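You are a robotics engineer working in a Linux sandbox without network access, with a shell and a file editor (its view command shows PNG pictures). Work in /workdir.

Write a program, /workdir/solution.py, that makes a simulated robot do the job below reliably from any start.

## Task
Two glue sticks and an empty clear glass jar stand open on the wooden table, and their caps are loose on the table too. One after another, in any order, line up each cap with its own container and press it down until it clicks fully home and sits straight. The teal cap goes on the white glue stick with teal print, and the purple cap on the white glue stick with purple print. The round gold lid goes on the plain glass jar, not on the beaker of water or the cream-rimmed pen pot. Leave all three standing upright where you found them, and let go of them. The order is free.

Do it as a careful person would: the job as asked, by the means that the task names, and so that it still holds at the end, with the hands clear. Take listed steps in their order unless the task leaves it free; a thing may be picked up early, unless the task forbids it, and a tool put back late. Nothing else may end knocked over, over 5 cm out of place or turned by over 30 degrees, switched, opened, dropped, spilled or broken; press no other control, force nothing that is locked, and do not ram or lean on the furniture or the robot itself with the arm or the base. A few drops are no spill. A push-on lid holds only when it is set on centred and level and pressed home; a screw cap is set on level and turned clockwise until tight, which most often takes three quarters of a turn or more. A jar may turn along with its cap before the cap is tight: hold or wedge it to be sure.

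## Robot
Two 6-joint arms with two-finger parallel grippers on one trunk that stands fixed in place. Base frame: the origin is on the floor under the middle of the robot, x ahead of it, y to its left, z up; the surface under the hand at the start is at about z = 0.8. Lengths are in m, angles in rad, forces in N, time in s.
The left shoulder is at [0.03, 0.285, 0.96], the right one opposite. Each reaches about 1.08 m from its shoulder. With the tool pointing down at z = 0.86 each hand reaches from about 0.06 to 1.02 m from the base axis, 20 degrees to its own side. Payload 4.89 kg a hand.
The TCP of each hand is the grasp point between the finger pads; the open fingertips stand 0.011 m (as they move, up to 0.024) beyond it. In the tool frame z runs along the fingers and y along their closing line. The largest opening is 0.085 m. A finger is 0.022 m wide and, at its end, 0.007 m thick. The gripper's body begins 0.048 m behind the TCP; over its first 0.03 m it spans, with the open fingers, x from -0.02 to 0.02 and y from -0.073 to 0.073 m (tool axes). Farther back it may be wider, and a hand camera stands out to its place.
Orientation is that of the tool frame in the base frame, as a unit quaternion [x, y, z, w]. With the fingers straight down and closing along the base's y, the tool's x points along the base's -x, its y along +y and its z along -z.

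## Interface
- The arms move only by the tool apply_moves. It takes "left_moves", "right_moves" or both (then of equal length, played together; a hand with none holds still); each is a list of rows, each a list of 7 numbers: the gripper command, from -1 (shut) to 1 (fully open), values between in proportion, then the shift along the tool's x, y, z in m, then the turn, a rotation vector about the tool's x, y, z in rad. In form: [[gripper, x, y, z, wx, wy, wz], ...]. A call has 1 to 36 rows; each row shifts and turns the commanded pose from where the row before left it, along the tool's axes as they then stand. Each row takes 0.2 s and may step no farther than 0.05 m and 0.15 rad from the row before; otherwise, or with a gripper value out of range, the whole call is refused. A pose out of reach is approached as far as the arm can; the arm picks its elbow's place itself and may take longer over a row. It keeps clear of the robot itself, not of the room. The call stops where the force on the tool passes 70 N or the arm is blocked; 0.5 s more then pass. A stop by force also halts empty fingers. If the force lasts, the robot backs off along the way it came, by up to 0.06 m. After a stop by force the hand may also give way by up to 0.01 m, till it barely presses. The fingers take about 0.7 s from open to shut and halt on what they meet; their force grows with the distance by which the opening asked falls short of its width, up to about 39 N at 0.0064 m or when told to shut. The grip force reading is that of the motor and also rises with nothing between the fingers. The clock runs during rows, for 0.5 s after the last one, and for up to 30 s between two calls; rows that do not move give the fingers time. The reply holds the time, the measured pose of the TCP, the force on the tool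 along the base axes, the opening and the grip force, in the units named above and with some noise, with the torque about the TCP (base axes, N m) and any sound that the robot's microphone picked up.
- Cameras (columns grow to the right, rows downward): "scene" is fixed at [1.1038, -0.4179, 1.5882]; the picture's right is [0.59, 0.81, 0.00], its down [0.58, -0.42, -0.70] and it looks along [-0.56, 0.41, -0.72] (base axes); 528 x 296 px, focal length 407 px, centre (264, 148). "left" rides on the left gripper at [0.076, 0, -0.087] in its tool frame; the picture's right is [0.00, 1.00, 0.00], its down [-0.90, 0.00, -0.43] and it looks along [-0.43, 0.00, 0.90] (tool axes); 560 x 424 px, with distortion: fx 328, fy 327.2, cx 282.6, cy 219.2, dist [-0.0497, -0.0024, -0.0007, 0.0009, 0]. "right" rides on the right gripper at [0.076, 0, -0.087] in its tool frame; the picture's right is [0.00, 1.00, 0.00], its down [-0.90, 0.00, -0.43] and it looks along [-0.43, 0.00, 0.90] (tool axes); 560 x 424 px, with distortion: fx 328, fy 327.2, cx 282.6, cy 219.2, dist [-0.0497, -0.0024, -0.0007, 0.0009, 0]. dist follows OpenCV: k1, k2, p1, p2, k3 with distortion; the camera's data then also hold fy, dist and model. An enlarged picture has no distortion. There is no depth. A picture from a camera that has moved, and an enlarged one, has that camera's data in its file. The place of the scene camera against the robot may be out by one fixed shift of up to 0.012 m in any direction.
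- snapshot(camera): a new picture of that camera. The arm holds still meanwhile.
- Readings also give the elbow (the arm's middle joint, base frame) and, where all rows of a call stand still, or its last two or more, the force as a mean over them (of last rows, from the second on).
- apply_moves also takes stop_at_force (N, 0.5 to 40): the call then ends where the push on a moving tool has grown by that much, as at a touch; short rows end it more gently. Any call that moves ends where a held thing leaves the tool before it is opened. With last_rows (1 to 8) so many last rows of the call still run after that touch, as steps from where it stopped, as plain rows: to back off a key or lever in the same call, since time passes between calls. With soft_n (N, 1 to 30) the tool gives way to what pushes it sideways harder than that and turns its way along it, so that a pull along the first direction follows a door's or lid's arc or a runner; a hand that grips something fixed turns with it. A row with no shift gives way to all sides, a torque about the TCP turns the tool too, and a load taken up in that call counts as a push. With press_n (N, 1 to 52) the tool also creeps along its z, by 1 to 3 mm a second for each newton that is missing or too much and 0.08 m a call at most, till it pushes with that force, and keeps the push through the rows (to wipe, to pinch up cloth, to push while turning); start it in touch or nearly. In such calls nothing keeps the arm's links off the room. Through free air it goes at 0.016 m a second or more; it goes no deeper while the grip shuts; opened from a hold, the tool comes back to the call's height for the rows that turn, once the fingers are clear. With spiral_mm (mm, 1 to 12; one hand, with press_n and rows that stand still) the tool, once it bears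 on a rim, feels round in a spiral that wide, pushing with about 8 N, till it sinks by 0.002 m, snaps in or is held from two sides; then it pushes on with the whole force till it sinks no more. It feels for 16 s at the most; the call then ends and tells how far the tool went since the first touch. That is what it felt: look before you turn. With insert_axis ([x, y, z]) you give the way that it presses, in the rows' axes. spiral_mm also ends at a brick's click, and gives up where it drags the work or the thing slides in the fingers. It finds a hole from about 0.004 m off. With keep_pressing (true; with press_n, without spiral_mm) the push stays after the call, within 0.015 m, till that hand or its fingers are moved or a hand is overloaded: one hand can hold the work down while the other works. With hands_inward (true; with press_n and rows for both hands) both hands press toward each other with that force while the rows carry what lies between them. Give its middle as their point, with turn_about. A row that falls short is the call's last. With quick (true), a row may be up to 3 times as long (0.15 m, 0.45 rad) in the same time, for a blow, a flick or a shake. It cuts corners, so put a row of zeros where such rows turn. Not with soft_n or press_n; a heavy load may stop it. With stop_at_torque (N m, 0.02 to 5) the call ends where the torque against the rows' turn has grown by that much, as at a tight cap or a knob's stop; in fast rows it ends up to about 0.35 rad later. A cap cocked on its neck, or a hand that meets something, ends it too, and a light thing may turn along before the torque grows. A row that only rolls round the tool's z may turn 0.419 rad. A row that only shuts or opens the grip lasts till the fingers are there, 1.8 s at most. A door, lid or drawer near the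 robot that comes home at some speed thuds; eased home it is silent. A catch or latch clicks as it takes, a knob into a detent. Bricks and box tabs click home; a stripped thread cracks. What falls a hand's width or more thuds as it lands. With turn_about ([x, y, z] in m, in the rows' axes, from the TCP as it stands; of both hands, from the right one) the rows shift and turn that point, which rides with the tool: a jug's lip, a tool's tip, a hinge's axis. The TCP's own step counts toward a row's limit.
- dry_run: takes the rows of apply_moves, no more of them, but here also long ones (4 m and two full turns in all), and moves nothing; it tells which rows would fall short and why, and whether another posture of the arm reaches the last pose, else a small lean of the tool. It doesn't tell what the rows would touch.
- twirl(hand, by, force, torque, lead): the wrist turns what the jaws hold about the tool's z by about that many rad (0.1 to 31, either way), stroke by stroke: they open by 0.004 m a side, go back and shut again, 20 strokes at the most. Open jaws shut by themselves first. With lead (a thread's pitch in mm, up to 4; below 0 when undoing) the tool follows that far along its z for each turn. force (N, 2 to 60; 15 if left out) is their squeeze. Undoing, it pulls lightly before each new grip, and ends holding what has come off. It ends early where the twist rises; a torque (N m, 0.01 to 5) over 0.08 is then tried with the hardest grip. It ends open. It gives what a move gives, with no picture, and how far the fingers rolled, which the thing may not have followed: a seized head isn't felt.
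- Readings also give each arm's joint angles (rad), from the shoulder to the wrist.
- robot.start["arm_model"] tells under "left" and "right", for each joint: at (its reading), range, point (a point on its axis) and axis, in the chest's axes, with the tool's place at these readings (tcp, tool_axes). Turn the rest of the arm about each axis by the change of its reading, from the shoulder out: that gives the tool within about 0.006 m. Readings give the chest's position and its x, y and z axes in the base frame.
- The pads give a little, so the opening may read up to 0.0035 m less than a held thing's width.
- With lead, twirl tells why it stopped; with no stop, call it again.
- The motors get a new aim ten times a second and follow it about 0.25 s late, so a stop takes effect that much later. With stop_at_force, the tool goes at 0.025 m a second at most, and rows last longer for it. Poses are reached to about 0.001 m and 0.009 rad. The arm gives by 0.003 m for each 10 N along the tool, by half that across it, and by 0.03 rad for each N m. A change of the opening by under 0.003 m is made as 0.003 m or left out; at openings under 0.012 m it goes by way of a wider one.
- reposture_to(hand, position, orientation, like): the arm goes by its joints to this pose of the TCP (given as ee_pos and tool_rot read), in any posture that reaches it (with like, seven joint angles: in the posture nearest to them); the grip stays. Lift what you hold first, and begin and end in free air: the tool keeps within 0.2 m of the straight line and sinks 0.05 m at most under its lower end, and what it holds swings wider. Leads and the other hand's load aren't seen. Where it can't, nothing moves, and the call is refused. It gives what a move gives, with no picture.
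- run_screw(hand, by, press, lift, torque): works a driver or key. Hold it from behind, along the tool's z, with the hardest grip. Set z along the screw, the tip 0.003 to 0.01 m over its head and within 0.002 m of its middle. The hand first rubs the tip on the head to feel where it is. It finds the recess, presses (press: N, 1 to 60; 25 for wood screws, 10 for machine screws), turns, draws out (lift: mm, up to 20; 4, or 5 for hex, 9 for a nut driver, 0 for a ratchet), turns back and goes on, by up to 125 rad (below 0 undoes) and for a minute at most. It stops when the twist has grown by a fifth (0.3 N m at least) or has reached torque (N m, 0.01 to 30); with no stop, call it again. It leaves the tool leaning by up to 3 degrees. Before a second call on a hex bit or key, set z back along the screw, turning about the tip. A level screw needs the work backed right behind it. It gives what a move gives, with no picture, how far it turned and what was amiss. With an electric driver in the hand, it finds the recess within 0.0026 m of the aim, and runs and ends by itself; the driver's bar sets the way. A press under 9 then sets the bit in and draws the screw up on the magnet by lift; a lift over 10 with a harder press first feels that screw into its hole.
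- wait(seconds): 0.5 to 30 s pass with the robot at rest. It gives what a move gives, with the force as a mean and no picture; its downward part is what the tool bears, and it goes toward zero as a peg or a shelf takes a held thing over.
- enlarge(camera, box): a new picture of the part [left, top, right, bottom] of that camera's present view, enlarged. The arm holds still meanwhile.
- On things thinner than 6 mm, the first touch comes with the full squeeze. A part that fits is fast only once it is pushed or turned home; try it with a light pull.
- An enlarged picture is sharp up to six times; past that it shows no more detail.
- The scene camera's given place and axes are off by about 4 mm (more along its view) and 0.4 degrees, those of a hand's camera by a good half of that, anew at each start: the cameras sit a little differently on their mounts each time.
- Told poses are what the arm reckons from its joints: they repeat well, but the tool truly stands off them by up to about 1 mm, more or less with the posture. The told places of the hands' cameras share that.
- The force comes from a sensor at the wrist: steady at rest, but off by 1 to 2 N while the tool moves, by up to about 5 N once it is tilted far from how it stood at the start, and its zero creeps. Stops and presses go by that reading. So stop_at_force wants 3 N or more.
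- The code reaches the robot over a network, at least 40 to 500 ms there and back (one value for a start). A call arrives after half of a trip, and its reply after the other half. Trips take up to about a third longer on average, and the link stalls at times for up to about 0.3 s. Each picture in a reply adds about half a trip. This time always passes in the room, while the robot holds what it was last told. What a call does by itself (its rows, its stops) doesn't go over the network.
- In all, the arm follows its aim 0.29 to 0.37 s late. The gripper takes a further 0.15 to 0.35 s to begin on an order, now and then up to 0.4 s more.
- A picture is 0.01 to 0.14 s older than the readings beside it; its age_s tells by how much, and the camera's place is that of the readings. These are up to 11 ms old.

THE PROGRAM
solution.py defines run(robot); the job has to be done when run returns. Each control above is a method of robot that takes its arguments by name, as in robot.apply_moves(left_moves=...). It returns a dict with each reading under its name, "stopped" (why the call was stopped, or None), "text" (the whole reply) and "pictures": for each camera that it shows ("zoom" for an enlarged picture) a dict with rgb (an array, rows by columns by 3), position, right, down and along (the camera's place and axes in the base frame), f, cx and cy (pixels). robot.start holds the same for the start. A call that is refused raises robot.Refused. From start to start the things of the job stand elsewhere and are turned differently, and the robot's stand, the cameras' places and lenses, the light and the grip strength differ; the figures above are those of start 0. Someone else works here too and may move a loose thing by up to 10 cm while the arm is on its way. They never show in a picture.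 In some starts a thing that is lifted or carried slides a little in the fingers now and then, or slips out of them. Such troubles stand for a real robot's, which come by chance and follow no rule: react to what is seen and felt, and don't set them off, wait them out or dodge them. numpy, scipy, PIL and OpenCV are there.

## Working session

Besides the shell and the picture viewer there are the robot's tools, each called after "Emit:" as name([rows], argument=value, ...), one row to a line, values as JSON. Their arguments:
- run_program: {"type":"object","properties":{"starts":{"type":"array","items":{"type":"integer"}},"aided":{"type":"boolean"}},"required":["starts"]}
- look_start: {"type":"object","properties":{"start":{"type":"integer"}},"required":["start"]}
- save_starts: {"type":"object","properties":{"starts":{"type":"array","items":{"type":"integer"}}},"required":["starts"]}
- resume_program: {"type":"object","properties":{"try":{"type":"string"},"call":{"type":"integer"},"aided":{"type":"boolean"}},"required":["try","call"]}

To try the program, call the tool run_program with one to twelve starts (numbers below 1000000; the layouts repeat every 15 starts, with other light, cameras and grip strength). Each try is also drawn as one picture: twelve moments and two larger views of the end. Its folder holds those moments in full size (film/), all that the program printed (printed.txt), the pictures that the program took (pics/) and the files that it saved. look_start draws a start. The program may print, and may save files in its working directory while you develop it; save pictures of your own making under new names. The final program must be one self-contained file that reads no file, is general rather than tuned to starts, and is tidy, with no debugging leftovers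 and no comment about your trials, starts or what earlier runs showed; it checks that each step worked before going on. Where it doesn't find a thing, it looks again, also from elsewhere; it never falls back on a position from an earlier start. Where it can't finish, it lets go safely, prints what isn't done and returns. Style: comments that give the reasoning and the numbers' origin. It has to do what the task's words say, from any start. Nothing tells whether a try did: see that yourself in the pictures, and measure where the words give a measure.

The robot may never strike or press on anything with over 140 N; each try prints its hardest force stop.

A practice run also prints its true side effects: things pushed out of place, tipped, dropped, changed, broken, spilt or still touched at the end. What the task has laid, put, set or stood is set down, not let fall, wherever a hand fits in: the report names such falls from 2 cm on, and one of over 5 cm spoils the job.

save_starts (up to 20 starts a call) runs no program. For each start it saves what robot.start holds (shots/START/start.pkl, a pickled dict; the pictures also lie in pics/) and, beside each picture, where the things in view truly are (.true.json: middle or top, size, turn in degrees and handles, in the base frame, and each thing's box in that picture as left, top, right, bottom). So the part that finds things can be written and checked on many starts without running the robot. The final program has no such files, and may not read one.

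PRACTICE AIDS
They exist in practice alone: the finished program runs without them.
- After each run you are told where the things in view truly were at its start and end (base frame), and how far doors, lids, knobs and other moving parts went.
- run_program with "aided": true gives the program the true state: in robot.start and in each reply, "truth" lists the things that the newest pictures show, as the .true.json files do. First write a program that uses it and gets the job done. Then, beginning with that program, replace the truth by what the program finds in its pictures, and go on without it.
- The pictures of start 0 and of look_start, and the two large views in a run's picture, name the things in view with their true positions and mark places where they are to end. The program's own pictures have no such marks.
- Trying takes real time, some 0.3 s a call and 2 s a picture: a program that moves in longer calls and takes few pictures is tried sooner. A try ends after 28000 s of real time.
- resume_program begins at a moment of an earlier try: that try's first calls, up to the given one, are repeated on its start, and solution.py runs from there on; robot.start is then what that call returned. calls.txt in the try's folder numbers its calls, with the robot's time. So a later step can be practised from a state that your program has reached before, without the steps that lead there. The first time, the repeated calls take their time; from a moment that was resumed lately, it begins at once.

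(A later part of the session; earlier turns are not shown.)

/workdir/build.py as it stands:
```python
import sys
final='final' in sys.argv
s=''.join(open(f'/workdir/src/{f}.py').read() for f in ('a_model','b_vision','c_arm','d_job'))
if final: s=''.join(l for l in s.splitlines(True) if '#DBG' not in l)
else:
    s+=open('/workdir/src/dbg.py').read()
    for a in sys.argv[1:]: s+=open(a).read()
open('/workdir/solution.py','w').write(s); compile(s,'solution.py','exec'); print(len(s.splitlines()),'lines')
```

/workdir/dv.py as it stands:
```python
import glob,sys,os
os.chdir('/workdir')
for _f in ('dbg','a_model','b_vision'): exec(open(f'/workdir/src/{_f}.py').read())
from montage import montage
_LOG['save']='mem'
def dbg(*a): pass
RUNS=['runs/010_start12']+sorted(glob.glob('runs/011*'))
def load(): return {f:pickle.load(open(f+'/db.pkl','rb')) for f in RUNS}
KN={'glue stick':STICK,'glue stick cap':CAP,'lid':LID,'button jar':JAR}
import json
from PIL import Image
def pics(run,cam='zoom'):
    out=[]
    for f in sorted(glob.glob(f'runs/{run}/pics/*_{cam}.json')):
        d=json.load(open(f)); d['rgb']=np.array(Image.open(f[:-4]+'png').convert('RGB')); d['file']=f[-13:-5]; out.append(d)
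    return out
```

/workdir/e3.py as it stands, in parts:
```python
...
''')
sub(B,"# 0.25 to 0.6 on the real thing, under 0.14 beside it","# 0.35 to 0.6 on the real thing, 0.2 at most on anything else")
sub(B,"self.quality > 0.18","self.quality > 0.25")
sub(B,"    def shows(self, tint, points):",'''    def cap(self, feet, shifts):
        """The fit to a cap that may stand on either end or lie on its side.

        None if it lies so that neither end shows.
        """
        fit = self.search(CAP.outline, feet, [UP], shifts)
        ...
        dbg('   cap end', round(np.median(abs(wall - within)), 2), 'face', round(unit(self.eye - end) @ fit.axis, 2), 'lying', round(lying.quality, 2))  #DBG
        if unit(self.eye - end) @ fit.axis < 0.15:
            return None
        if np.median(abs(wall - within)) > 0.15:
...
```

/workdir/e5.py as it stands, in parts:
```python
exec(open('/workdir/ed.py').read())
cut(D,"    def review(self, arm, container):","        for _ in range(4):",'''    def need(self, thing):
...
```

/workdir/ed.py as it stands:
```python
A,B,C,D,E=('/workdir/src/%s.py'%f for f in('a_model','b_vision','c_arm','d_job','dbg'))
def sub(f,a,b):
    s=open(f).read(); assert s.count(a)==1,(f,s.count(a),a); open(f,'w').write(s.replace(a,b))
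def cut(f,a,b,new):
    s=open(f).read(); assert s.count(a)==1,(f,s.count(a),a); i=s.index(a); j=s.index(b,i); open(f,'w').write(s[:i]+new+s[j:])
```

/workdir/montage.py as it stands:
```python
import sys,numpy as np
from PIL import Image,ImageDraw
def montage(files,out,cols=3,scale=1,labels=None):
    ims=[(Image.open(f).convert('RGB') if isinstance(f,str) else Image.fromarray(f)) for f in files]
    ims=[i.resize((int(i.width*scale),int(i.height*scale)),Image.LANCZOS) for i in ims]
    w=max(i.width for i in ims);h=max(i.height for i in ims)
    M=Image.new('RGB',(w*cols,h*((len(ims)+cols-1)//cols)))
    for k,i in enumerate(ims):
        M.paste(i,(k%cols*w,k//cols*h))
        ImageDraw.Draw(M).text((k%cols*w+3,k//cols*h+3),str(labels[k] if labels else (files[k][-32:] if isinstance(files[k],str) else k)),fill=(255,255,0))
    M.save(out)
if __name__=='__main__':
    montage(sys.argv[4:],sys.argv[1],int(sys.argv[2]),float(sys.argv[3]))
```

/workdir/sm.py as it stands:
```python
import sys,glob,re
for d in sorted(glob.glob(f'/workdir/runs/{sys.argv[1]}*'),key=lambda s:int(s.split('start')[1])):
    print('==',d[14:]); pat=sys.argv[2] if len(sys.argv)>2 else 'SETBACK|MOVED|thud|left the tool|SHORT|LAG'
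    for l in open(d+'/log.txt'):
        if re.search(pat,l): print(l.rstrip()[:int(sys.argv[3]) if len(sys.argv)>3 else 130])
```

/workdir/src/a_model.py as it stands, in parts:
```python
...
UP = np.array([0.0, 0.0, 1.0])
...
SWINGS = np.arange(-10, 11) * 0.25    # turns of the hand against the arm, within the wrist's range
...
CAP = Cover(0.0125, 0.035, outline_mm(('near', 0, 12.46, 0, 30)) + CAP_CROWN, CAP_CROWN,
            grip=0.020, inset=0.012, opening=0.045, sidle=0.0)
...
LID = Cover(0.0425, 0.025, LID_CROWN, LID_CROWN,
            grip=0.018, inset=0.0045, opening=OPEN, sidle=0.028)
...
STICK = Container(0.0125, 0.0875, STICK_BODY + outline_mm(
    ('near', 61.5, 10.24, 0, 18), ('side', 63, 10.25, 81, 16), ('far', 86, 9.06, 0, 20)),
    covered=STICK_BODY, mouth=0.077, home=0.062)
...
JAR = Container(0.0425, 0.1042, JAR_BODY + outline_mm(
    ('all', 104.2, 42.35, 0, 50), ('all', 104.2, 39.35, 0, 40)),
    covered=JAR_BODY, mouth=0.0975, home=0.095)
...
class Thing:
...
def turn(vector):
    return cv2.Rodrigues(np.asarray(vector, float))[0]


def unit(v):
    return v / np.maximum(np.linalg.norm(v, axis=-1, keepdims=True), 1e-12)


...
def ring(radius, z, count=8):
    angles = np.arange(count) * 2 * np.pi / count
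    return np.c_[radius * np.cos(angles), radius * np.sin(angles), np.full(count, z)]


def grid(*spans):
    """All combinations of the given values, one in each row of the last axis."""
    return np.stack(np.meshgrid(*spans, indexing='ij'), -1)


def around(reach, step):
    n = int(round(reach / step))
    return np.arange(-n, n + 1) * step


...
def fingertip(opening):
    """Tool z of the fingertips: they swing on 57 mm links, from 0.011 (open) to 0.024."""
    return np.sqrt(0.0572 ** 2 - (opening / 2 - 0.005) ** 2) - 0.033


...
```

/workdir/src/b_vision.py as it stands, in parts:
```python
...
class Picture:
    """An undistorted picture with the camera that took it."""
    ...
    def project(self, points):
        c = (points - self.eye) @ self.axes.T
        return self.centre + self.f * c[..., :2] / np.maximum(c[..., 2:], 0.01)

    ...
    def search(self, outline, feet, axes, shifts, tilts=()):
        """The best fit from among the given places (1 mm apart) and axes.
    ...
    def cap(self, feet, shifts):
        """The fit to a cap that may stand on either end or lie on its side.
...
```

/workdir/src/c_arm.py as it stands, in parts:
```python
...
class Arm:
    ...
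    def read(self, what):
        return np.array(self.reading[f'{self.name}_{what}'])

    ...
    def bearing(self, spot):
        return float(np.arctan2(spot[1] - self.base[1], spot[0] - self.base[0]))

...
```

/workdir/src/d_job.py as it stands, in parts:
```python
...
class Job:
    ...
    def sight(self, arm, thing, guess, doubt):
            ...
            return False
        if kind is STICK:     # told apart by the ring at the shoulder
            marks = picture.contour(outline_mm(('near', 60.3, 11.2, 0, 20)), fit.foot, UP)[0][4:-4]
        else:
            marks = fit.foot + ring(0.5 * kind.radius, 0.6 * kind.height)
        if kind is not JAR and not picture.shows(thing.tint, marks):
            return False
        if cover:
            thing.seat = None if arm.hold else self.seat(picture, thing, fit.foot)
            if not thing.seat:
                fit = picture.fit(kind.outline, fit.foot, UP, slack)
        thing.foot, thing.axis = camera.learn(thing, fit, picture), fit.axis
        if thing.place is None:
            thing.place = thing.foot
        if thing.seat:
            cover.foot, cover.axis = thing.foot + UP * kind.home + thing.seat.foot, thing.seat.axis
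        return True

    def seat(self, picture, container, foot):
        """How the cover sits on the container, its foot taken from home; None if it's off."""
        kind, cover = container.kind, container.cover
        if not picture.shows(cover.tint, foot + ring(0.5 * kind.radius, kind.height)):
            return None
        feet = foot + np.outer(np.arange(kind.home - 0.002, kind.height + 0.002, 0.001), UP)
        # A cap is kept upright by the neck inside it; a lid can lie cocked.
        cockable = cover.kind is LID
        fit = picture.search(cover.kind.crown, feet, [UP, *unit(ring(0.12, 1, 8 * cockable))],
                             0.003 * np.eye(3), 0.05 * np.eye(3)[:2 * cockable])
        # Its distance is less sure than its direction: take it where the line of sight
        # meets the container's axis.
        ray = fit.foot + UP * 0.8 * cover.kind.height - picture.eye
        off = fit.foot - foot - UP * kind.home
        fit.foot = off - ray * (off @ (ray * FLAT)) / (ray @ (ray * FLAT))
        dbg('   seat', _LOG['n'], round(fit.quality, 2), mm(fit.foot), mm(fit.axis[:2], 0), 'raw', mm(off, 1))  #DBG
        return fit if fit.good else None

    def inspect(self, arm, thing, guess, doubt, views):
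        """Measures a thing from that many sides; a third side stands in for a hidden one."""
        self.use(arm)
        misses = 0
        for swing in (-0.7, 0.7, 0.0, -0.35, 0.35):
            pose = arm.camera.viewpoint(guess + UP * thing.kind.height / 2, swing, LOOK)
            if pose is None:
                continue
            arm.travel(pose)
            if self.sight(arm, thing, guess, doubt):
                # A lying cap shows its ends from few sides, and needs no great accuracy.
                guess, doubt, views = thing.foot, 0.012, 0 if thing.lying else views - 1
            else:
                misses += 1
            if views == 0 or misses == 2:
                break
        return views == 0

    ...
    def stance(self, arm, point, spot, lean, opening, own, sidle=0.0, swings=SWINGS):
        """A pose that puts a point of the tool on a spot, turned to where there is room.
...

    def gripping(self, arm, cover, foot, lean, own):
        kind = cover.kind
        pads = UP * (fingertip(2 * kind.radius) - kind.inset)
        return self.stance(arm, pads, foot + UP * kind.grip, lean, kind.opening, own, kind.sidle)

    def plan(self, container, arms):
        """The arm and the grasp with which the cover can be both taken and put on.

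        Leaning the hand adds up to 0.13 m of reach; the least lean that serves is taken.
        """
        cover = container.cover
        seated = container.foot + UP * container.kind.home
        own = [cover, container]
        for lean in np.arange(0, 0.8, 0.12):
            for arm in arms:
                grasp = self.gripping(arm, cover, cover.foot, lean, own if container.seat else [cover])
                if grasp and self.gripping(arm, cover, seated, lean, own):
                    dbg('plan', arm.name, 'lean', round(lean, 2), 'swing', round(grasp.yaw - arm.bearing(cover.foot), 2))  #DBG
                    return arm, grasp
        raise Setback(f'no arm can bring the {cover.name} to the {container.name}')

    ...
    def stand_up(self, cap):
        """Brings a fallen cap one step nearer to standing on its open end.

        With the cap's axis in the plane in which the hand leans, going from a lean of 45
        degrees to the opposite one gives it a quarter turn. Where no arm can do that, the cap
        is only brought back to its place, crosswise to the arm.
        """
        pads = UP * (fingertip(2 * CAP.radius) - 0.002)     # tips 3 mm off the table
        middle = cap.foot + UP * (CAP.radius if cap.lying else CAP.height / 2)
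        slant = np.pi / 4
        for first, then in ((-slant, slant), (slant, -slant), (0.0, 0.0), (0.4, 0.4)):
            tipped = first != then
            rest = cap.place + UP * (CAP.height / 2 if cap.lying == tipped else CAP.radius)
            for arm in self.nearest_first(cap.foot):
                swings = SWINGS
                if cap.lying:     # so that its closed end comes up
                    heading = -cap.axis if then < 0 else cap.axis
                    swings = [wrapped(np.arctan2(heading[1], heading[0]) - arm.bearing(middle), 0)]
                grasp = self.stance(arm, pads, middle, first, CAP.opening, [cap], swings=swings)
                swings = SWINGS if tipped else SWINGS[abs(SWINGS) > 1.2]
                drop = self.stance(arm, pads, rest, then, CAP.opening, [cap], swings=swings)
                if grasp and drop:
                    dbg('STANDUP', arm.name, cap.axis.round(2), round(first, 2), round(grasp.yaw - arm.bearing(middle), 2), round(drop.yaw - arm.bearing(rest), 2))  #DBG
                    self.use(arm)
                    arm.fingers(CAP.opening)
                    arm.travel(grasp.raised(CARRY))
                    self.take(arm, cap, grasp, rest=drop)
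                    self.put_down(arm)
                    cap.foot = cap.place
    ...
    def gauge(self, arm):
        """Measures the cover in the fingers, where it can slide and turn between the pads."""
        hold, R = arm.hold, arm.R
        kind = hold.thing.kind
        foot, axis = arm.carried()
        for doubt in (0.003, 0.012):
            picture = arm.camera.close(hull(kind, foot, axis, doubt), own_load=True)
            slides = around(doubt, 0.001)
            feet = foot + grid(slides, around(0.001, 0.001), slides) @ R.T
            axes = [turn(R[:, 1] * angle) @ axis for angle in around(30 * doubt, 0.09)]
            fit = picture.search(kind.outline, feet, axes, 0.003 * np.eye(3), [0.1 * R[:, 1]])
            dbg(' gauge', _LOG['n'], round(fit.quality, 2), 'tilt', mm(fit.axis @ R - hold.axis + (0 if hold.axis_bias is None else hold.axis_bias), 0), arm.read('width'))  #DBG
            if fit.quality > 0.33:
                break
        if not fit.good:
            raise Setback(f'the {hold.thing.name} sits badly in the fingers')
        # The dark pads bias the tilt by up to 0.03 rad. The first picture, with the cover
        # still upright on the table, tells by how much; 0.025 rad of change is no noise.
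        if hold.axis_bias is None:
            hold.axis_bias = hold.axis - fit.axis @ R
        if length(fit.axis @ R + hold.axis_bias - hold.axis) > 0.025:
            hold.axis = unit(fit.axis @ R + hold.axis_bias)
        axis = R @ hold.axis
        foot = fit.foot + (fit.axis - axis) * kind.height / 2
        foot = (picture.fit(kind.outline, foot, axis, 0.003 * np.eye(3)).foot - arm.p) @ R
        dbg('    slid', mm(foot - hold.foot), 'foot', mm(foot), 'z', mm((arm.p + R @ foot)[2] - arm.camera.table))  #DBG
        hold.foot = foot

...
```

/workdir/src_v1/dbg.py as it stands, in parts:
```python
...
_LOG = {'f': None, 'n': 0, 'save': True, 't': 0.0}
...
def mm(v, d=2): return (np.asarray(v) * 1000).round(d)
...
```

```bash
cd /workdir && grep -v -E "learn|mount|green|slid|press \[" runs/020_start14/log.txt | awk '/MESSED/{p=1} /TRUTH/&&!p{print} p{print}' | cut -c1-140 | head -120
```

```text
[5]       TRUTH glue stick (0.541, 0.016, 0.844) 0
[5]       TRUTH glue stick (0.482, -0.349, 0.844) 0
[5]       TRUTH button jar (0.675, -0.087, 0.852) 0
[5]       TRUTH glue stick cap (0.467, -0.141, 0.817) 0
[5]       TRUTH glue stick cap (0.587, -0.021, 0.817) 0
[13]       TRUTH lid (0.856, 0.163, 0.813) 0
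[94]       TRUTH lid (0.856, 0.162, 0.813) 0
[101]       TRUTH lid (0.675, -0.087, 0.965) 0
[105]       TRUTH lid (0.675, -0.087, 0.923) 0
[125]       TRUTH lid (0.677, -0.084, 0.913) 11
[172]       TRUTH glue stick cap (0.471, -0.145, 0.813) 90
[211]       TRUTH glue stick cap (0.47, -0.141, 0.817) 180
[268]       TRUTH glue stick cap (0.585, -0.022, 0.818) 0
[273]       TRUTH glue stick cap (0.539, 0.015, 0.962) 0
[277]       TRUTH glue stick cap (0.539, 0.016, 0.91) 0
[286] MESSED
[293]       TRUTH glue stick cap (0.544, 0.02, 0.894) 16
[293]  sight left teal glue stick 46 0.53 [540.44  16.67 798.85] [0. 0. 1.]
[293]    seat 47 0.08 [ 0.46  0.1  -2.37] [0. 0.] raw [ 0.4  0.2 -2.1]
[295]  sight left jar 48 0.49 [675.18 -86.1  799.97] [0. 0. 1.]
[295]    seat 49 0.51 [4.73 1.24 0.7 ] [-128. -115.] raw [4.1 3.6 4.6]
[299]  sight left jar 50 0.5 [674.08 -86.1  800.14] [0. 0. 1.]
[299]    seat 51 0.42 [-0.21  3.88 11.65] [-128. -123.] raw [4.5 4.1 4.8]
[299] plan right lean 0.0 swing 0.0
[308]  sight right jar 52 0.48 [673.9  -86.6  800.69] [0. 0. 1.]
[308]    seat 53 0.28 [ 0.35  1.84 11.44] [-72. -10.] raw [ 0.1  1.9 11.8]
[311]  sight right jar 54 0.5 [674.4  -86.92 801.2 ] [0. 0. 1.]
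[311]    seat 55 0.41 [ 1.86 -0.76 12.74] [-119. -113.] raw [4.  4.4 4.9]
[311] plan right lean 0.0 swing 0.0
[321] grip 0.0843 25.4 [-0.83  1.55  1.6 ]
[321]       TRUTH button jar (0.676, -0.087, 0.852) 0
[321]       TRUTH lid (0.68, -0.084, 0.913) 17
[321]  gauge 56 0.18 tilt [37.  0.  7.] 0.0843
[321]  gauge 57 0.33 tilt [149.  -0.  36.] 0.0843
[323]   STOP stopped in row 3 (right hand): the held thing left the tool; the commanded pose is now the measured one F [-0.4  0.6  0.1]
[323] SETBACK the gold lid left the fingers
[329]       TRUTH button jar (0.674, -0.079, 0.852) 0
[329]       TRUTH lid (0.674, -0.079, 0.908) 0
[329]  sight right teal glue stick 58 0.5 [540.1   16.75 800.5 ] [0. 0. 1.]
[329]    seat 59 0.1 [-0.04  0.85 -2.74] [0. 0.] raw [ 0.8  0.9 -4.2]
[331]  sight right jar 60 0.48 [673.21 -78.99 800.21] [0. 0. 1.]
[331]    seat 61 0.46 [0.09 0.69 0.73] [ 1. -4.] raw [0.5 0.6 0.1]
[335]  sight right jar 62 0.48 [672.95 -79.61 800.99] [0. 0. 1.]
[335]    seat 63 0.46 [-0.17  0.06  0.75] [0. 2.] raw [ 0.1  0.8 -0.5]
[340]  sight right jar 64 0.47 [673.13 -79.13 800.93] [0. 0. 1.]
[340]    seat 65 0.42 [-0.23  0.4   0.54] [-1. -3.] raw [ 0.3  0.7 -0.6]
[350]   HEARD snap
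[360]       TRUTH lid (0.674, -0.079, 0.907) 0
[360]  sight right jar 66 0.46 [672.74 -78.76 800.5 ] [0. 0. 1.]
[360]    seat 67 0.46 [ 0.06  0.33 -0.84] [ 6. -4.] raw [ 0.4  0.3 -1.4]
[364]  sight right jar 68 0.48 [673.19 -79.36 800.66] [0. 0. 1.]
[364]    seat 69 0.48 [-0.17  0.06 -0.84] [0. 3.] raw [ 0.   0.6 -1.7]
[368]  sight right jar 70 0.47 [672.91 -79.11 800.16] [0. 0. 1.]
[368]    seat 71 0.46 [ 0.07  0.37 -0.66] [ 7. -5.] raw [ 0.4  0.3 -1.2]
[370]  sight right teal glue stick 72 0.5 [540.1   16.56 800.12] [0. 0. 1.]
[370]    seat 73 0.09 [-0.03  0.6  -2.28] [0. 0.] raw [ 1.4  0.7 -4.7]
[374]  sight right teal glue stick 74 0.42 [540.68  17.83 797.81] [0. 0. 1.]
[374]    seat 75 0.12 [ 0.5  -0.07 -2.15] [0. 0.] raw [ 0.8  2.2 -6. ]
[378]    cap end 0.02 face 0.26 lying 0.1
[378]  sight right teal cap 77 0.1 [582.19 -22.78 795.51] [-0.71  0.7   0.  ]
[382]    cap end 0.02 face 0.28 lying 0.08
[382]  sight right teal cap 79 0.08 [581.02 -23.63 798.68] [-0.76 -0.65  0.  ]
[382] MOVED? teal cap
[390] places teal cap [(0.587, 0.019, 0.21), (0.531, 0.087, 0.2), (0.587, 0.075, 0.2)]
[392]    cap end 0.03 face 0.05 lying 0.17
[396]    cap end 0.02 face 0.0 lying 0.18
[399]    cap end 0.04 face 0.19 lying 0.21
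[399]  sight right teal cap 85 0.21 [520.94  89.55 803.01] [-0.71  0.71  0.  ]
[403]    cap end 0.02 face 0.29 lying 0.19
[403]  sight right teal cap 87 0.19 [526.42 106.39 794.16] [-0.71 -0.71  0.  ]
[408]    cap end 0.03 face 0.3 lying 0.09
[408]  sight right teal cap 89 0.09 [602.44  81.41 800.8 ] [-0.68 -0.74  0.  ]
[412]    cap end 0.02 face 0.25 lying 0.13
[412]  sight right teal cap 91 0.13 [573.21  69.04 800.41] [-0.71 -0.71  0.  ]
[412] SETBACK the teal cap is not near where it was
[420] SHORT [-3.66 -2.01 -0.3 ] 0.017396379329844412
[422]  sight left jar 92 0.5 [673.52 -78.57 799.99] [0. 0. 1.]
[422]    seat 93 0.54 [-0.32 -0.07 -1.19] [18.  4.] raw [-0.2 -0.6 -2.1]
[424]  sight left teal glue stick 94 0.53 [540.54  16.69 798.69] [0. 0. 1.]
[424]    seat 95 0.08 [ 0.54  0.11 -2.16] [0. 0.] raw [ 0.5  0.3 -1.7]
[428]  sight left teal glue stick 96 0.52 [540.83  16.93 798.37] [0. 0. 1.]
[428]    seat 97 0.09 [-0.02  0.71 -2.62] [0. 0.] raw [ 0.   0.7 -2.7]
[455] places teal cap [(1.1, -0.102, 0.37), (1.064, -0.046, 0.33), (1.012, -0.126, 0.22), (0.616, 0.042, 0.15)]
[460] SHORT [ 0.54  1.78 -2.4 ] 0.010400734641955999
[461]    cap end 0.02 face 0.39 lying 0.12
[461]  sight right teal cap 99 0.12 [1115.09  -99.42  797.54] [-0.81 -0.58  0.  ]
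[465]    cap end 0.01 face 0.64 lying 0.16
[465]  sight right teal cap 101 0.16 [1084.07 -120.52  800.95] [-0.86 -0.51  0.  ]
[469]    cap end 0.06 face 0.33 lying 0.12
[469]  sight right teal cap 103 0.12 [1071.63  -28.55  798.93] [-0.7  -0.72  0.  ]
[473]    cap end 0.05 face 0.7 lying 0.21
[473]  sight right teal cap 105 0.21 [1058.44  -43.72  795.77] [-0.76 -0.64  0.  ]
[478]    cap end 0.02 face -0.0 lying 0.15
[482]    cap end 0.02 face 0.31 lying 0.16
[482]  sight right teal cap 109 0.16 [1007.89 -129.94  806.86] [-0.99 -0.12  0.  ]
[491]    cap end 0.01 face 0.32 lying 0.08
[491]  sight left teal cap 111 0.08 [604.02  46.28 795.87] [-0.55  0.84  0.  ]
[495]    cap end 0.02 face 0.28 lying 0.18
[495]  sight left teal cap 113 0.18 [602.98  54.5  791.85] [-0.72 -0.7   0.  ]
[495] SETBACK the teal cap is not to be seen
[499]  sight left jar 114 0.51 [673.31 -78.62 799.9 ] [0. 0. 1.]
[499]    seat 115 0.54 [-0.27 -0.05 -1.27] [17.  3.] raw [-0.2 -0.6 -2.1]
[501]  sight left teal glue stick 116 0.53 [540.75  16.72 798.76] [0. 0. 1.]
[501]    seat 117 0.08 [ 0.65  0.13 -0.78] [0. 0.] raw [0.5 0.8 0.4]
[505]  sight left teal glue stick 118 0.52 [540.62  16.76 798.35] [0. 0. 1.]
[505]    seat 119 0.09 [-0.01  0.29 -2.28] [0. 0.] raw [ 1.6  0.3 -5.2]
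[508] SHORT [ 1.8 -2.4  0.4] 0.010460537737513322
[533] places teal cap [(1.092, -0.134, 0.24), (0.564, 0.022, 0.23), (1.016, -0.19, 0.23), (1.1, -0.086, 0.18)]
[537]    cap end 0.03 face 0.01 lying 0.13
[541]    cap end 0.01 face 0.68 lying 0.13
[541]  sight right teal cap 123 0.13 [1084.   -122.43  806.47] [-0.86 -0.51  0.  ]
[549]    cap end 0.02 face 0.0 lying 0.24
[553]    cap end 0.14 face 0.91 lying 0.25
[553]  sight left teal cap 127 0.29 [544.92  17.31 804.03] [0. 0. 1.]
[562]    cap end 0.02 face 0.84 lying 0.09
[562]  sight right teal cap 129 0.09 [ 997.57 -173.02  800.  ] [0. 0. 1.]
[566]    cap end 0.01 face 0.28 lying 0.1
[566]  sight right teal cap 131 0.1 [ 998.39 -183.01  797.77] [-1.  -0.1  0. ]
[570]    cap end 0.02 face 0.38 lying 0.21
[570]  sight right teal cap 133 0.21 [1083.02  -80.64  799.77] [-0.83 -0.56  0.  ]
```

```bash
cd /workdir && python3 montage.py v/m.png 3 0.8 runs/020_start14/fit047.jpg runs/020_start14/fit075.jpg runs/020_start14/fit049.jpg runs/020_start14/fit053.jpg runs/020_start14/fit056.jpg runs/020_start14/fit057.jpg; grep -E "STANDUP|TRUTH glue stick cap|rests" runs/020_start14/log.txt | tail -14
```

```text
[293]       TRUTH glue stick cap (0.544, 0.02, 0.894) 16
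[593] STANDUP right [-0. -0. -1.] -0.79 -1.0 -0.25
[635]       TRUTH glue stick cap (0.47, -0.141, 0.813) 90
[635] STANDUP right [ 0.94  0.34 -0.  ] 0.0 -0.25 -1.25
[671]       TRUTH glue stick cap (0.471, -0.142, 0.813) 90
[671] STANDUP right [ 0.8  -0.61 -0.  ] -0.79 -1.25 -0.25
[712]       TRUTH glue stick cap (0.47, -0.141, 0.817) 0
[730]       TRUTH glue stick cap (0.47, -0.141, 0.818) 0
[735]       TRUTH glue stick cap (0.482, -0.349, 0.96) 0
[740]       TRUTH glue stick cap (0.482, -0.35, 0.911) 0
[740]       TRUTH glue stick cap (0.482, -0.349, 0.911) 0
[748]   rests 63.0 [0. 0. 0.] [-0.2 -0.1  0.7]
[756]       TRUTH glue stick cap (0.481, -0.349, 0.881) 0
[782]       TRUTH glue stick cap (0.481, -0.349, 0.88) 0
```

View /workdir/v/m.png

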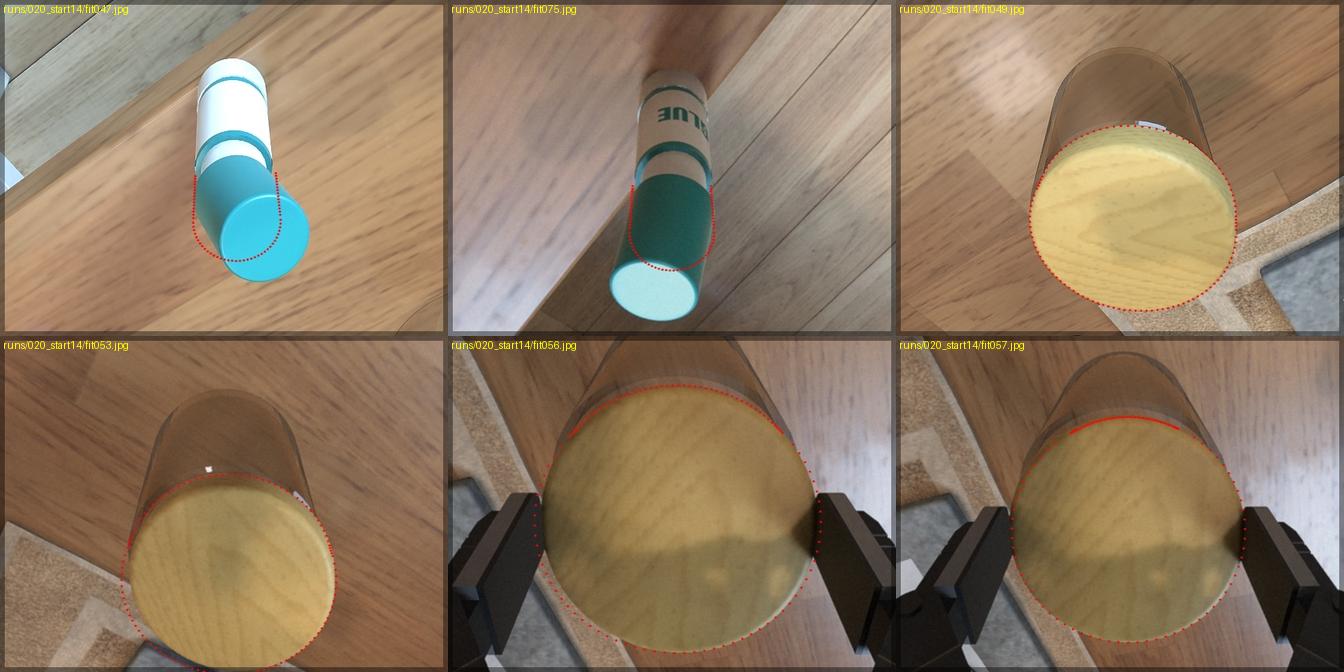

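```bash
cd /workdir && grep -E "seat" runs/020_start14/log.txt | awk '$4>0.3' | tail -8 | cut -c1-110; cat > e6.py <<'EOF'
exec(open('/workdir/ed.py').read())
sub(B,"# 0.35 to 0.6 on the real thing, 0.2 at most on anything else","# 0.35 to 0.6 on the real thing, under 0.15 beside it")
sub(B,"self.quality > 0.25","self.quality > 0.2")
sub(B,"""        None if it lies so that neither end shows.
""","""        None if there is none, or if it lies so that neither end shows.
""")
sub(B,"""        if unit(self.eye - end) @ fit.axis < 0.15:
""","""        # Among so many poses, chance alone can reach a quality of 0.25.
        if fit.quality < 0.3 or unit(self.eye - end) @ fit.axis < 0.15:
""")
sub(B,"    def shows(self, tint, points):",'''    def seat(self, container, foot):
        """The fit to the cover on a container, its foot taken from home; None if it's off."""
        kind, cover = container.kind, container.cover.kind
        if not self.shows(container.cover.tint, foot + ring(0.5 * kind.radius, kind.height)):
            return None
        heights = np.arange(kind.home - 0.002, kind.height + 0.002, 0.001)
        shifts, tilts = 0.003 * np.eye(3), 0.05 * np.eye(3)[:2]
        # A cap that is on is kept upright by the neck inside it.
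        fit = self.search(cover.crown, foot + grid([0], [0], heights), [UP], shifts,
                          tilts if cover is LID else ())
        dbg('   seat1', _LOG['n'], round(fit.quality, 2), mm(fit.foot - foot - UP * kind.home), mm(fit.axis[:2], 0))  #DBG
        if fit.quality < 0.4:     # it may hang on the edge, up to 0.3 rad askew
            feet = foot + grid(around(0.006, 0.002), around(0.006, 0.002), heights[::2])
            axes = unit(np.r_[[UP], ring(0.14, 1, 8), ring(0.28, 1, 14)])
            askew = self.search(cover.outline, feet, axes, shifts, tilts)
            dbg('   seat2', _LOG['n'], round(askew.quality, 2), mm(askew.foot - foot - UP * kind.home), mm(askew.axis[:2], 0))  #DBG
            if askew.quality > fit.quality + 0.08:
                fit = askew
        fit.foot = fit.foot - foot - UP * kind.home
        return fit if fit.quality > 0.3 else None

    def shows(self, tint, points):''')
cut(D,"    def seat(self, picture, container, foot):","    def inspect(","")
sub(D,"self.seat(picture, thing, fit.foot)","picture.seat(thing, fit.foot)")
sub(D,"""                swings = SWINGS if tipped else SWINGS[abs(SWINGS) > 1.2]
""","""                swings = SWINGS if stands else SWINGS[abs(SWINGS) > 1.2]
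""")
sub(D,"""            tipped = first != then
            rest = cap.place + UP * (CAP.height / 2 if cap.lying == tipped else CAP.radius)
""","""            stands = cap.lying == (first != then)
            rest = cap.place + UP * (CAP.height / 2 if stands else CAP.radius)
""")
sub(D,"""        degrees to the opposite one gives it a quarter turn. Where no arm can do that, the cap
        is only brought back to its place, crosswise to the arm.
""","""        degrees to the opposite one gives it a quarter turn. Where no arm can do that, the cap
        is only brought back to its place. One that is left lying is laid crosswise to the
        arm, where both leans are within reach.
""")
cut(D,"    def gripping(","    def plan(",'''    def gripping(self, arm, kind, foot, axis, lean, own):
        """The pose for a cover that stands there; one askew has to tilt between the pads."""
        pads = UP * (fingertip(2 * kind.radius) - kind.inset)
        yaws = arm.bearing(foot) + SWINGS
        crosswise = abs(axis[1] * np.cos(yaws) - axis[0] * np.sin(yaws))
        return self.stance(arm, pads, foot + axis * kind.grip, lean, kind.opening, own,
                           kind.sidle, SWINGS[crosswise < 0.05])

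''')
sub(D,"""                grasp = self.gripping(arm, cover, cover.foot, lean, own if container.seat else [cover])
                if grasp and self.gripping(arm, cover, seated, lean, own):
""","""                grasp = self.gripping(arm, cover.kind, cover.foot, cover.axis, lean,
                                      own if container.seat else [cover])
                if grasp and self.gripping(arm, cover.kind, seated, UP, lean, own):
""")
sub(D,"            if fit.quality > 0.33:\n","            if fit.quality > 0.35:\n")
EOF
python3 e6.py && python3 build.py x_mess.py && cat > t_seat.py <<'EOF'
exec(open('dv.py').read())
def dbg(*a): print(*a)
import re
C={'teal':Thing('t',STICK,'teal',cover=Thing('c',CAP,'teal'),foot=np.array([.5405,.0165,.8])),'jar':Thing('j',JAR,'gold',cover=Thing('l',LID,'gold'),foot=np.array([.675,-.087,.8]))}
ims=[]
for d in pics('020_start14'):
    if not 130<int(d['file'][:3])<215: continue
    p=Picture(d)
    for n,c in C.items():
        if abs(p.project(c.foot+UP*.06)-[280,212]).max()<70:
            f=p.search(c.kind.covered,c.foot+grid(around(.008,.001),around(.008,.001),[0]),[UP],.004*np.eye(3))
            if f.good:
                print(d['file'],n); t=time.time(); s=p.seat(c,f.foot); ims.append(_LOG['last'])
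EOF
python3 t_seat.py
```

```text
[422]    seat 93 0.54 [-0.32 -0.07 -1.19] [18.  4.] raw [-0.2 -0.6 -2.1]
[499]    seat 115 0.54 [-0.27 -0.05 -1.27] [17.  3.] raw [-0.2 -0.6 -2.1]
[756]    seat 159 0.51 [-0.04  0.2   1.35] [0. 0.] raw [-0.   0.2  1.3]
[782]    seat 161 0.6 [ 0.09  0.16 -0.01] [0. 0.] raw [ 0.3  0.1 -0.3]
[785]    seat 163 0.53 [-0.02  0.02  0.42] [0. 0.] raw [ 0.5  0.7 -1.1]
[793]    seat 165 0.54 [-0.22 -0.04 -1.13] [15.  3.] raw [-0.1 -0.6 -2. ]
[871]    seat 187 0.55 [-0.28 -0.06 -1.19] [17.  3.] raw [-0.2 -0.6 -2.1]
[948]    seat 209 0.55 [-0.26 -0.05 -1.2 ] [18.  4.] raw [-0.1 -0.6 -2.1]
1270 lines
134_zoom teal
   green teal -0.0
136_zoom teal
   green teal 0.0
156_zoom teal
   green teal 0.64
   seat1 4 0.28 [ 0.5   0.34 18.69] [0. 0.]
   seat2 5 0.37 [ 0.28 -2.31 23.29] [205. -77.]
167_zoom teal
   green teal 0.71
   seat1 7 0.08 [ 0.36  0.22 -2.22] [0. 0.]
   seat2 8 0.58 [-0.09 -0.19 15.65] [191. 196.]
169_zoom jar
   green gold 0.24
   seat1 10 0.51 [4.04 3.62 4.26] [-131. -114.]
171_zoom jar
   green gold 0.26
   seat1 12 0.35 [1.82 3.86 7.42] [ -95. -166.]
   seat2 13 0.42 [4.56 4.13 4.52] [-131. -129.]
174_zoom jar
   green gold 0.23
   seat1 15 0.27 [-0.18  3.31 10.38] [-64. -90.]
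   seat2 16 0.39 [4.12 4.4  5.18] [-132. -123.]
177_zoom jar
   green gold 0.19
   seat1 18 0.41 [3.94 4.16 4.57] [-122. -112.]
189_zoom teal
   green teal 0.57
   seat1 20 0.11 [ 0.43  0.86 -3.53] [0. 0.]
   seat2 21 0.56 [-0.13 -0.09 15.79] [198. 200.]
191_zoom jar
   green gold 0.24
   seat1 23 0.46 [ 0.31  0.64 -0.37] [-2. -4.]
210_zoom jar
   green gold 0.23
   seat1 27 0.46 [ 0.22  0.3  -1.81] [ 2. -4.]
212_zoom jar
   green gold 0.18
   seat1 29 0.48 [ 0.02  0.45 14.57] [-0. -2.]
```

Emit:
run_program(starts=[11,20], aided=true)

```text
start 11: the program ran to its end; ended at 748 s after 359 calls; force stops 0; side effects: none; picture: runs/021_start11/film.png
truly, at the start (base frame, m): glue stick middle [0.76, -0.152, 0.844], turned -107.0 degrees; glue stick middle [0.562, -0.061, 0.844], turned -81.0 degrees; button jar middle [0.743, -0.057, 0.852], turned 36.0 degrees; glue stick cap middle [0.502, -0.177, 0.817], turned -135.0 degrees; glue stick cap middle [0.622, -0.056, 0.817], turned -135.0 degrees; filling cup middle [0.513, -0.562, 0.847], turned 45.0 degrees; trigger middle [0.638, -0.648, 0.95], turned to -0.0 degrees (shut 0.0, open 17.0); wooden clapper middle [0.644, -0.523, 0.821], turned -42.0 degrees
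truly, at the end (base frame, m): glue stick middle [0.761, -0.151, 0.844], turned -106.0 degrees; glue stick middle [0.562, -0.062, 0.844], turned -81.0 degrees; button jar middle [0.742, -0.056, 0.852], turned 34.0 degrees; glue stick cap middle [0.761, -0.151, 0.88], turned -104.0 degrees; lid middle [0.742, -0.056, 0.907], turned -168.0 degrees; glue stick cap middle [0.562, -0.062, 0.88], turned -19.0 degrees; spray button middle [1.02, -0.172, 0.943], slid to -0.0 (shut 0.0, open 0.005); filler flap middle [1.01, -0.178, 0.914], turned to 0.0 degrees (shut 0.0, open 125.0); steam dial middle [1.036, -0.161, 0.945], turned to 0.0 degrees (shut 0.0, open 120.0); heat dial middle [1.086, -0.129, 0.885], turned to 0.0 degrees (shut 0.0, open 270.0); iron middle [1.074, -0.137, 0.88], turned -147.0 degrees; wool pressing mat middle [1.099, -0.174, 0.81], turned -135.0 degrees; grey power button middle [1.146, -0.094, 0.931], slid to -0.0 (shut 0.0, open 0.002); cream muslin middle [1.113, -0.178, 0.817], its own corners [[1.136, -0.001, 0.817], [0.94, -0.207, 0.817], [1.092, -0.351, 0.817], [1.283, -0.152, 0.817]], 100% lying open; towel middle [1.109, -0.178, 0.802], its own corners [[1.193, 0.219, 0.802], [0.716, -0.263, 0.802], [1.023, -0.577, 0.802], [1.503, -0.092, 0.802]], 100% lying open; torn freezer paper middle [1.125, -0.16, 0.817], its own corners [[1.14, 0.033, 0.818], [0.889, -0.212, 0.818], [1.098, -0.377, 0.818], [1.366, -0.089, 0.818]], 100% lying open
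truly, parts that move: trigger turns from 0 (shut) to 17 (open) degrees: -0 at the start, -0 to -0 on the way, -0 at the end; spray button slides from 0 (shut) to 5 (open) mm: -0 at the start, -0 to -0 on the way, -0 at the end; steam dial turns from 0 (shut) to 120 (open) degrees: 0 at the start, 0 to 0 on the way, 0 at the end; filler flap turns from 0 (shut) to 125 (open) degrees: 0 at the start, 0 to 0 on the way, 0 at the end; heat dial turns from 0 (shut) to 270 (open) degrees: 0 at the start, 0 to 0 on the way, 0 at the end; grey power button slides from 0 (shut) to 2 (open) mm: -0 at the start, -0 to -0 on the way, -0 at the end
The jar is shut.
The teal glue stick is shut.
Setback: the purple cap left the fingers.
The purple glue stick is shut.

start 20: the program ran to its end; ended at 719 s after 346 calls; force stops 0; side effects: none; picture: runs/021_start20/film.png
truly, at the start (base frame, m): glue stick middle [0.531, -0.095, 0.844], turned 83.0 degrees; glue stick middle [0.629, -0.171, 0.844], turned -112.0 degrees; button jar middle [0.768, -0.065, 0.852], turned -42.0 degrees; glue stick cap middle [0.502, -0.177, 0.817], turned -135.0 degrees; filling cup middle [0.513, -0.562, 0.847], turned 45.0 degrees; glue stick cap middle [0.622, -0.056, 0.817], turned -135.0 degrees; wooden clapper middle [0.644, -0.523, 0.821], turned -42.0 degrees; trigger middle [0.638, -0.648, 0.95], turned to -0.0 degrees (shut 0.0, open 17.0)
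truly, at the end (base frame, m): glue stick middle [0.531, -0.095, 0.844], turned 82.0 degrees; glue stick middle [0.63, -0.171, 0.844], turned -112.0 degrees; button jar middle [0.77, -0.062, 0.852], turned -37.0 degrees; glue stick cap middle [0.531, -0.095, 0.88], turned -154.0 degrees; glue stick cap middle [0.63, -0.171, 0.88], turned 95.0 degrees; lid middle [0.77, -0.062, 0.907], turned 170.0 degrees
truly, parts that move: trigger turns from 0 (shut) to 17 (open) degrees: -0 at the start, -0 to -0 on the way, -0 at the end; spray button slides from 0 (shut) to 5 (open) mm: -0 at the start, -0 to -0 on the way, -0 at the end; steam dial turns from 0 (shut) to 120 (open) degrees: 0 at the start, 0 to 0 on the way, 0 at the end; heat dial turns from 0 (shut) to 270 (open) degrees: 0 at the start, 0 to 0 on the way, 0 at the end; filler flap turns from 0 (shut) to 125 (open) degrees: 0 at the start, 0 to 0 on the way, 0 at the end; grey power button slides from 0 (shut) to 2 (open) mm: -0 at the start, -0 to -0 on the way, -0 at the end
The jar is shut.
The teal glue stick is shut.
The purple glue stick is shut.
```

```bash
cd /workdir && python3 sm.py 021 'MESS|SETBACK|STANDUP|rests|seat2|plan|grip|TRUTH (lid|glue stick cap|button).*\) [1-9]|HEARD|MOVED|SHORT' 120; tail -32 runs/021_start20/log.txt | grep -v -E "learn|mount|green" | cut -c1-110
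```

```text
== 021_start11
[83] plan left lean 0.12 swing 0.0
[99] grip 0.0847 39.2 [-0.22  0.11  0.97]
[131]       TRUTH lid (0.744, -0.054, 0.913) 9
[135] STANDUP right [-0. -0. -1.] -0.79 -0.5 -1.25
[151] grip 0.0249 38.7 [-0.41 -0.38  0.96]
[179]       TRUTH glue stick cap (0.5, -0.179, 0.813) 90
[179] STANDUP right [ 0.74 -0.67 -0.  ] -0.79 -1.24 -0.25
[193] grip 0.0249 38.5 [-0.44  0.25  0.22]
[203]   HEARD thud
[203] MESS SETBACK the purple cap left the fingers
[203] MESSED
[216] SHORT [ 0.2   1.14 -2.8 ] 0.013460521436801967
[217]       TRUTH glue stick cap (0.334, -0.283, 0.813) 90
[227] plan right lean 0.0 swing 0.25
[240] plan right lean 0.0 swing 0.25
[251] grip 0.0847 39.3 [ 0.3  -0.99  0.66]
[256]       TRUTH lid (0.741, -0.057, 0.964) 3
[260]       TRUTH lid (0.741, -0.057, 0.925) 3
[266]   rests 95.9 [0. 0. 0.] [0.1 1.5 0.4]
[290]   HEARD snap
[329] plan right lean 0.0 swing 0.25
[345] grip 0.0249 39.0 [1.24 0.73 0.18]
[361]   rests 81.6 [0. 0. 0.] [-0.5  0.   0.8]
[375]   rests 63.2 [0. 0. 0.] [-0.6  0.3  0.7]
[400]   HEARD snap
[436] MOVED? purple cap
[446] STANDUP right [ 0.84  0.54 -0.  ] -0.79 0.1 -0.25
[462] grip 0.0249 39.0 [ 1.29 -0.48 -0.76]
[493] plan right lean 0.0 swing 0.0
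[508] grip 0.0249 38.7 [-0.07  0.15 -0.52]
[510]   HEARD thud
[510] SETBACK the purple cap left the fingers
[517]       TRUTH glue stick cap (0.437, -0.206, 0.813) 90
[532] MOVED? purple cap
[542] STANDUP left [-0.89 -0.46  0.  ] -0.79 -1.64 0.0
[555] SHORT [-3.23 -0.11 -0.7 ] 0.010107304067559296
[565] grip 0.0249 38.8 [0.27 0.49 0.04]
[599] plan right lean 0.0 swing 0.0
[621] grip 0.0249 39.0 [-0.55  0.05  0.84]
[640]   rests 63.3 [0. 0. 0.] [-0.2  1.3  0.6]
[664]   HEARD snap
== 021_start20
[82] plan left lean 0.12 swing 0.0
[99] grip 0.0849 29.3 [-1.16  0.61  0.45]
[130]       TRUTH lid (0.77, -0.062, 0.913) 13
[135] STANDUP right [-0. -0. -1.] -0.79 -1.5 1.25
[153] grip 0.0243 29.8 [-1.39  0.3   0.37]
[187]       TRUTH glue stick cap (0.5, -0.176, 0.813) 90
[192] STANDUP right [-0.18  0.98 -0.  ] 0.0 1.25 1.25
[204] grip 0.0249 29.9 [-1.02  0.02 -0.45]
[230]       TRUTH glue stick cap (0.501, -0.178, 0.813) 90
[250] plan left lean 0.0 swing 0.25
[272] plan left lean 0.0 swing 0.0
[288] grip 0.0249 29.8 [-0.13  1.01  0.95]
[309] MESSED
[322] plan right lean 0.0 swing 0.5
[327] SHORT [-3.2  0.1  0.3] 0.007999968000192002
[333]    seat2 55 0.48 [3.86 5.07 4.68] [-134. -173.]
[337] plan right lean 0.0 swing 0.25
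[348] grip 0.0843 29.7 [-1.47  1.4  -0.73]
[348]       TRUTH button jar (0.769, -0.062, 0.853) 1
[348]       TRUTH lid (0.774, -0.055, 0.914) 21
[354]       TRUTH lid (0.766, -0.063, 0.963) 2
[359]       TRUTH lid (0.766, -0.063, 0.922) 2
[364]       TRUTH lid (0.756, -0.061, 1.034) 37
[368]       TRUTH lid (0.763, -0.07, 1.034) 38
[373]       TRUTH lid (0.768, -0.06, 0.964) 2
[378]       TRUTH lid (0.768, -0.06, 0.922) 2
[383]       TRUTH lid (0.757, -0.058, 1.034) 38
[392]       TRUTH lid (0.767, -0.06, 0.964) 2
[396]       TRUTH lid (0.767, -0.06, 0.923) 2
[401]       TRUTH lid (0.757, -0.058, 1.035) 37
[410]       TRUTH lid (0.767, -0.061, 0.964) 2
[414] SHORT [-2.78  1.2  -0.15] 0.018382832089032925
[417]       TRUTH lid (0.77, -0.062, 0.923) 2
[423]   rests 95.8 [0. 0. 0.] [-0.3  0.7  2.5]
[446]   HEARD snap
[494]   HEARD snap
[533] STANDUP right [ 0.18 -0.98  0.  ] -0.79 -1.89 -0.25
[551] grip 0.0249 30.1 [-0.25  2.24 -0.87]
[584] plan right lean 0.0 swing 0.0
[598] grip 0.0249 29.7 [-0.84  2.43  0.23]
[604]       TRUTH glue stick cap (0.629, -0.168, 0.96) 1
[618]   rests 63.3 [0. 0. 0.] [-0.7 -0.2  1.1]
[640]   HEARD snap
[662] SHORT [-2.02  2.3   0.4 ] 0.005190281709744668
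[673]  sight right teal glue stick 124 0.55 [531.25 -95.46 800.19] [0. 0. 1.]
[673]    seat1 125 0.52 [-0.02  0.02  0.25] [0. 0.]
[678]     press [0.51 0.41 2.54] [-0.3 -0.1  0.5]
[680]     press [-0.29 -0.09  0.64] [0.1 0.2 0.1]
[681]     press [ 0.51  0.41 -0.46] [-1.1 -0.6  4.4]
[683]     press [ 0.01  0.01 -0.66] [-1.2 -0.5  8.4]
[684]     press [ 0.41  0.21 -0.66] [-2.3 -0.9 13.3]
[686]     press [ 0.27  0.08 -0.86] [-2.6 -0.9 20.1]
[687]     press [ 0.31 -0.01 -0.96] [-3.1 -1.4 24.8]
[688]     press [ 0.41  0.09 -0.96] [-4.  -1.6 31.7]
[690]     press [ 0.67  0.46 -0.86] [-3.9 -3.5 35.8]
[691]     press [ 0.65  0.43 -0.86] [-2.2 -2.5 42.7]
[693]     press [ 0.68  0.29 -0.86] [-1.7  0.1 46.7]
[694]     press [ 0.59  0.35 -0.96] [-1.2 -1.6 51.3]
[696]     press [ 0.71  0.4  -0.96] [-2.4 -2.4 58. ]
[714]  sight right teal glue stick 126 0.6 [531.42 -95.26 800.53] [0. 0. 1.]
[714]    seat1 127 0.58 [ 0.1   0.08 -0.03] [0. 0.]
[718]  sight right teal glue stick 128 0.55 [531.57 -94.86 799.83] [0. 0. 1.]
[718]    seat1 129 0.56 [ 0.08  0.42 -0.14] [0. 0.]
```

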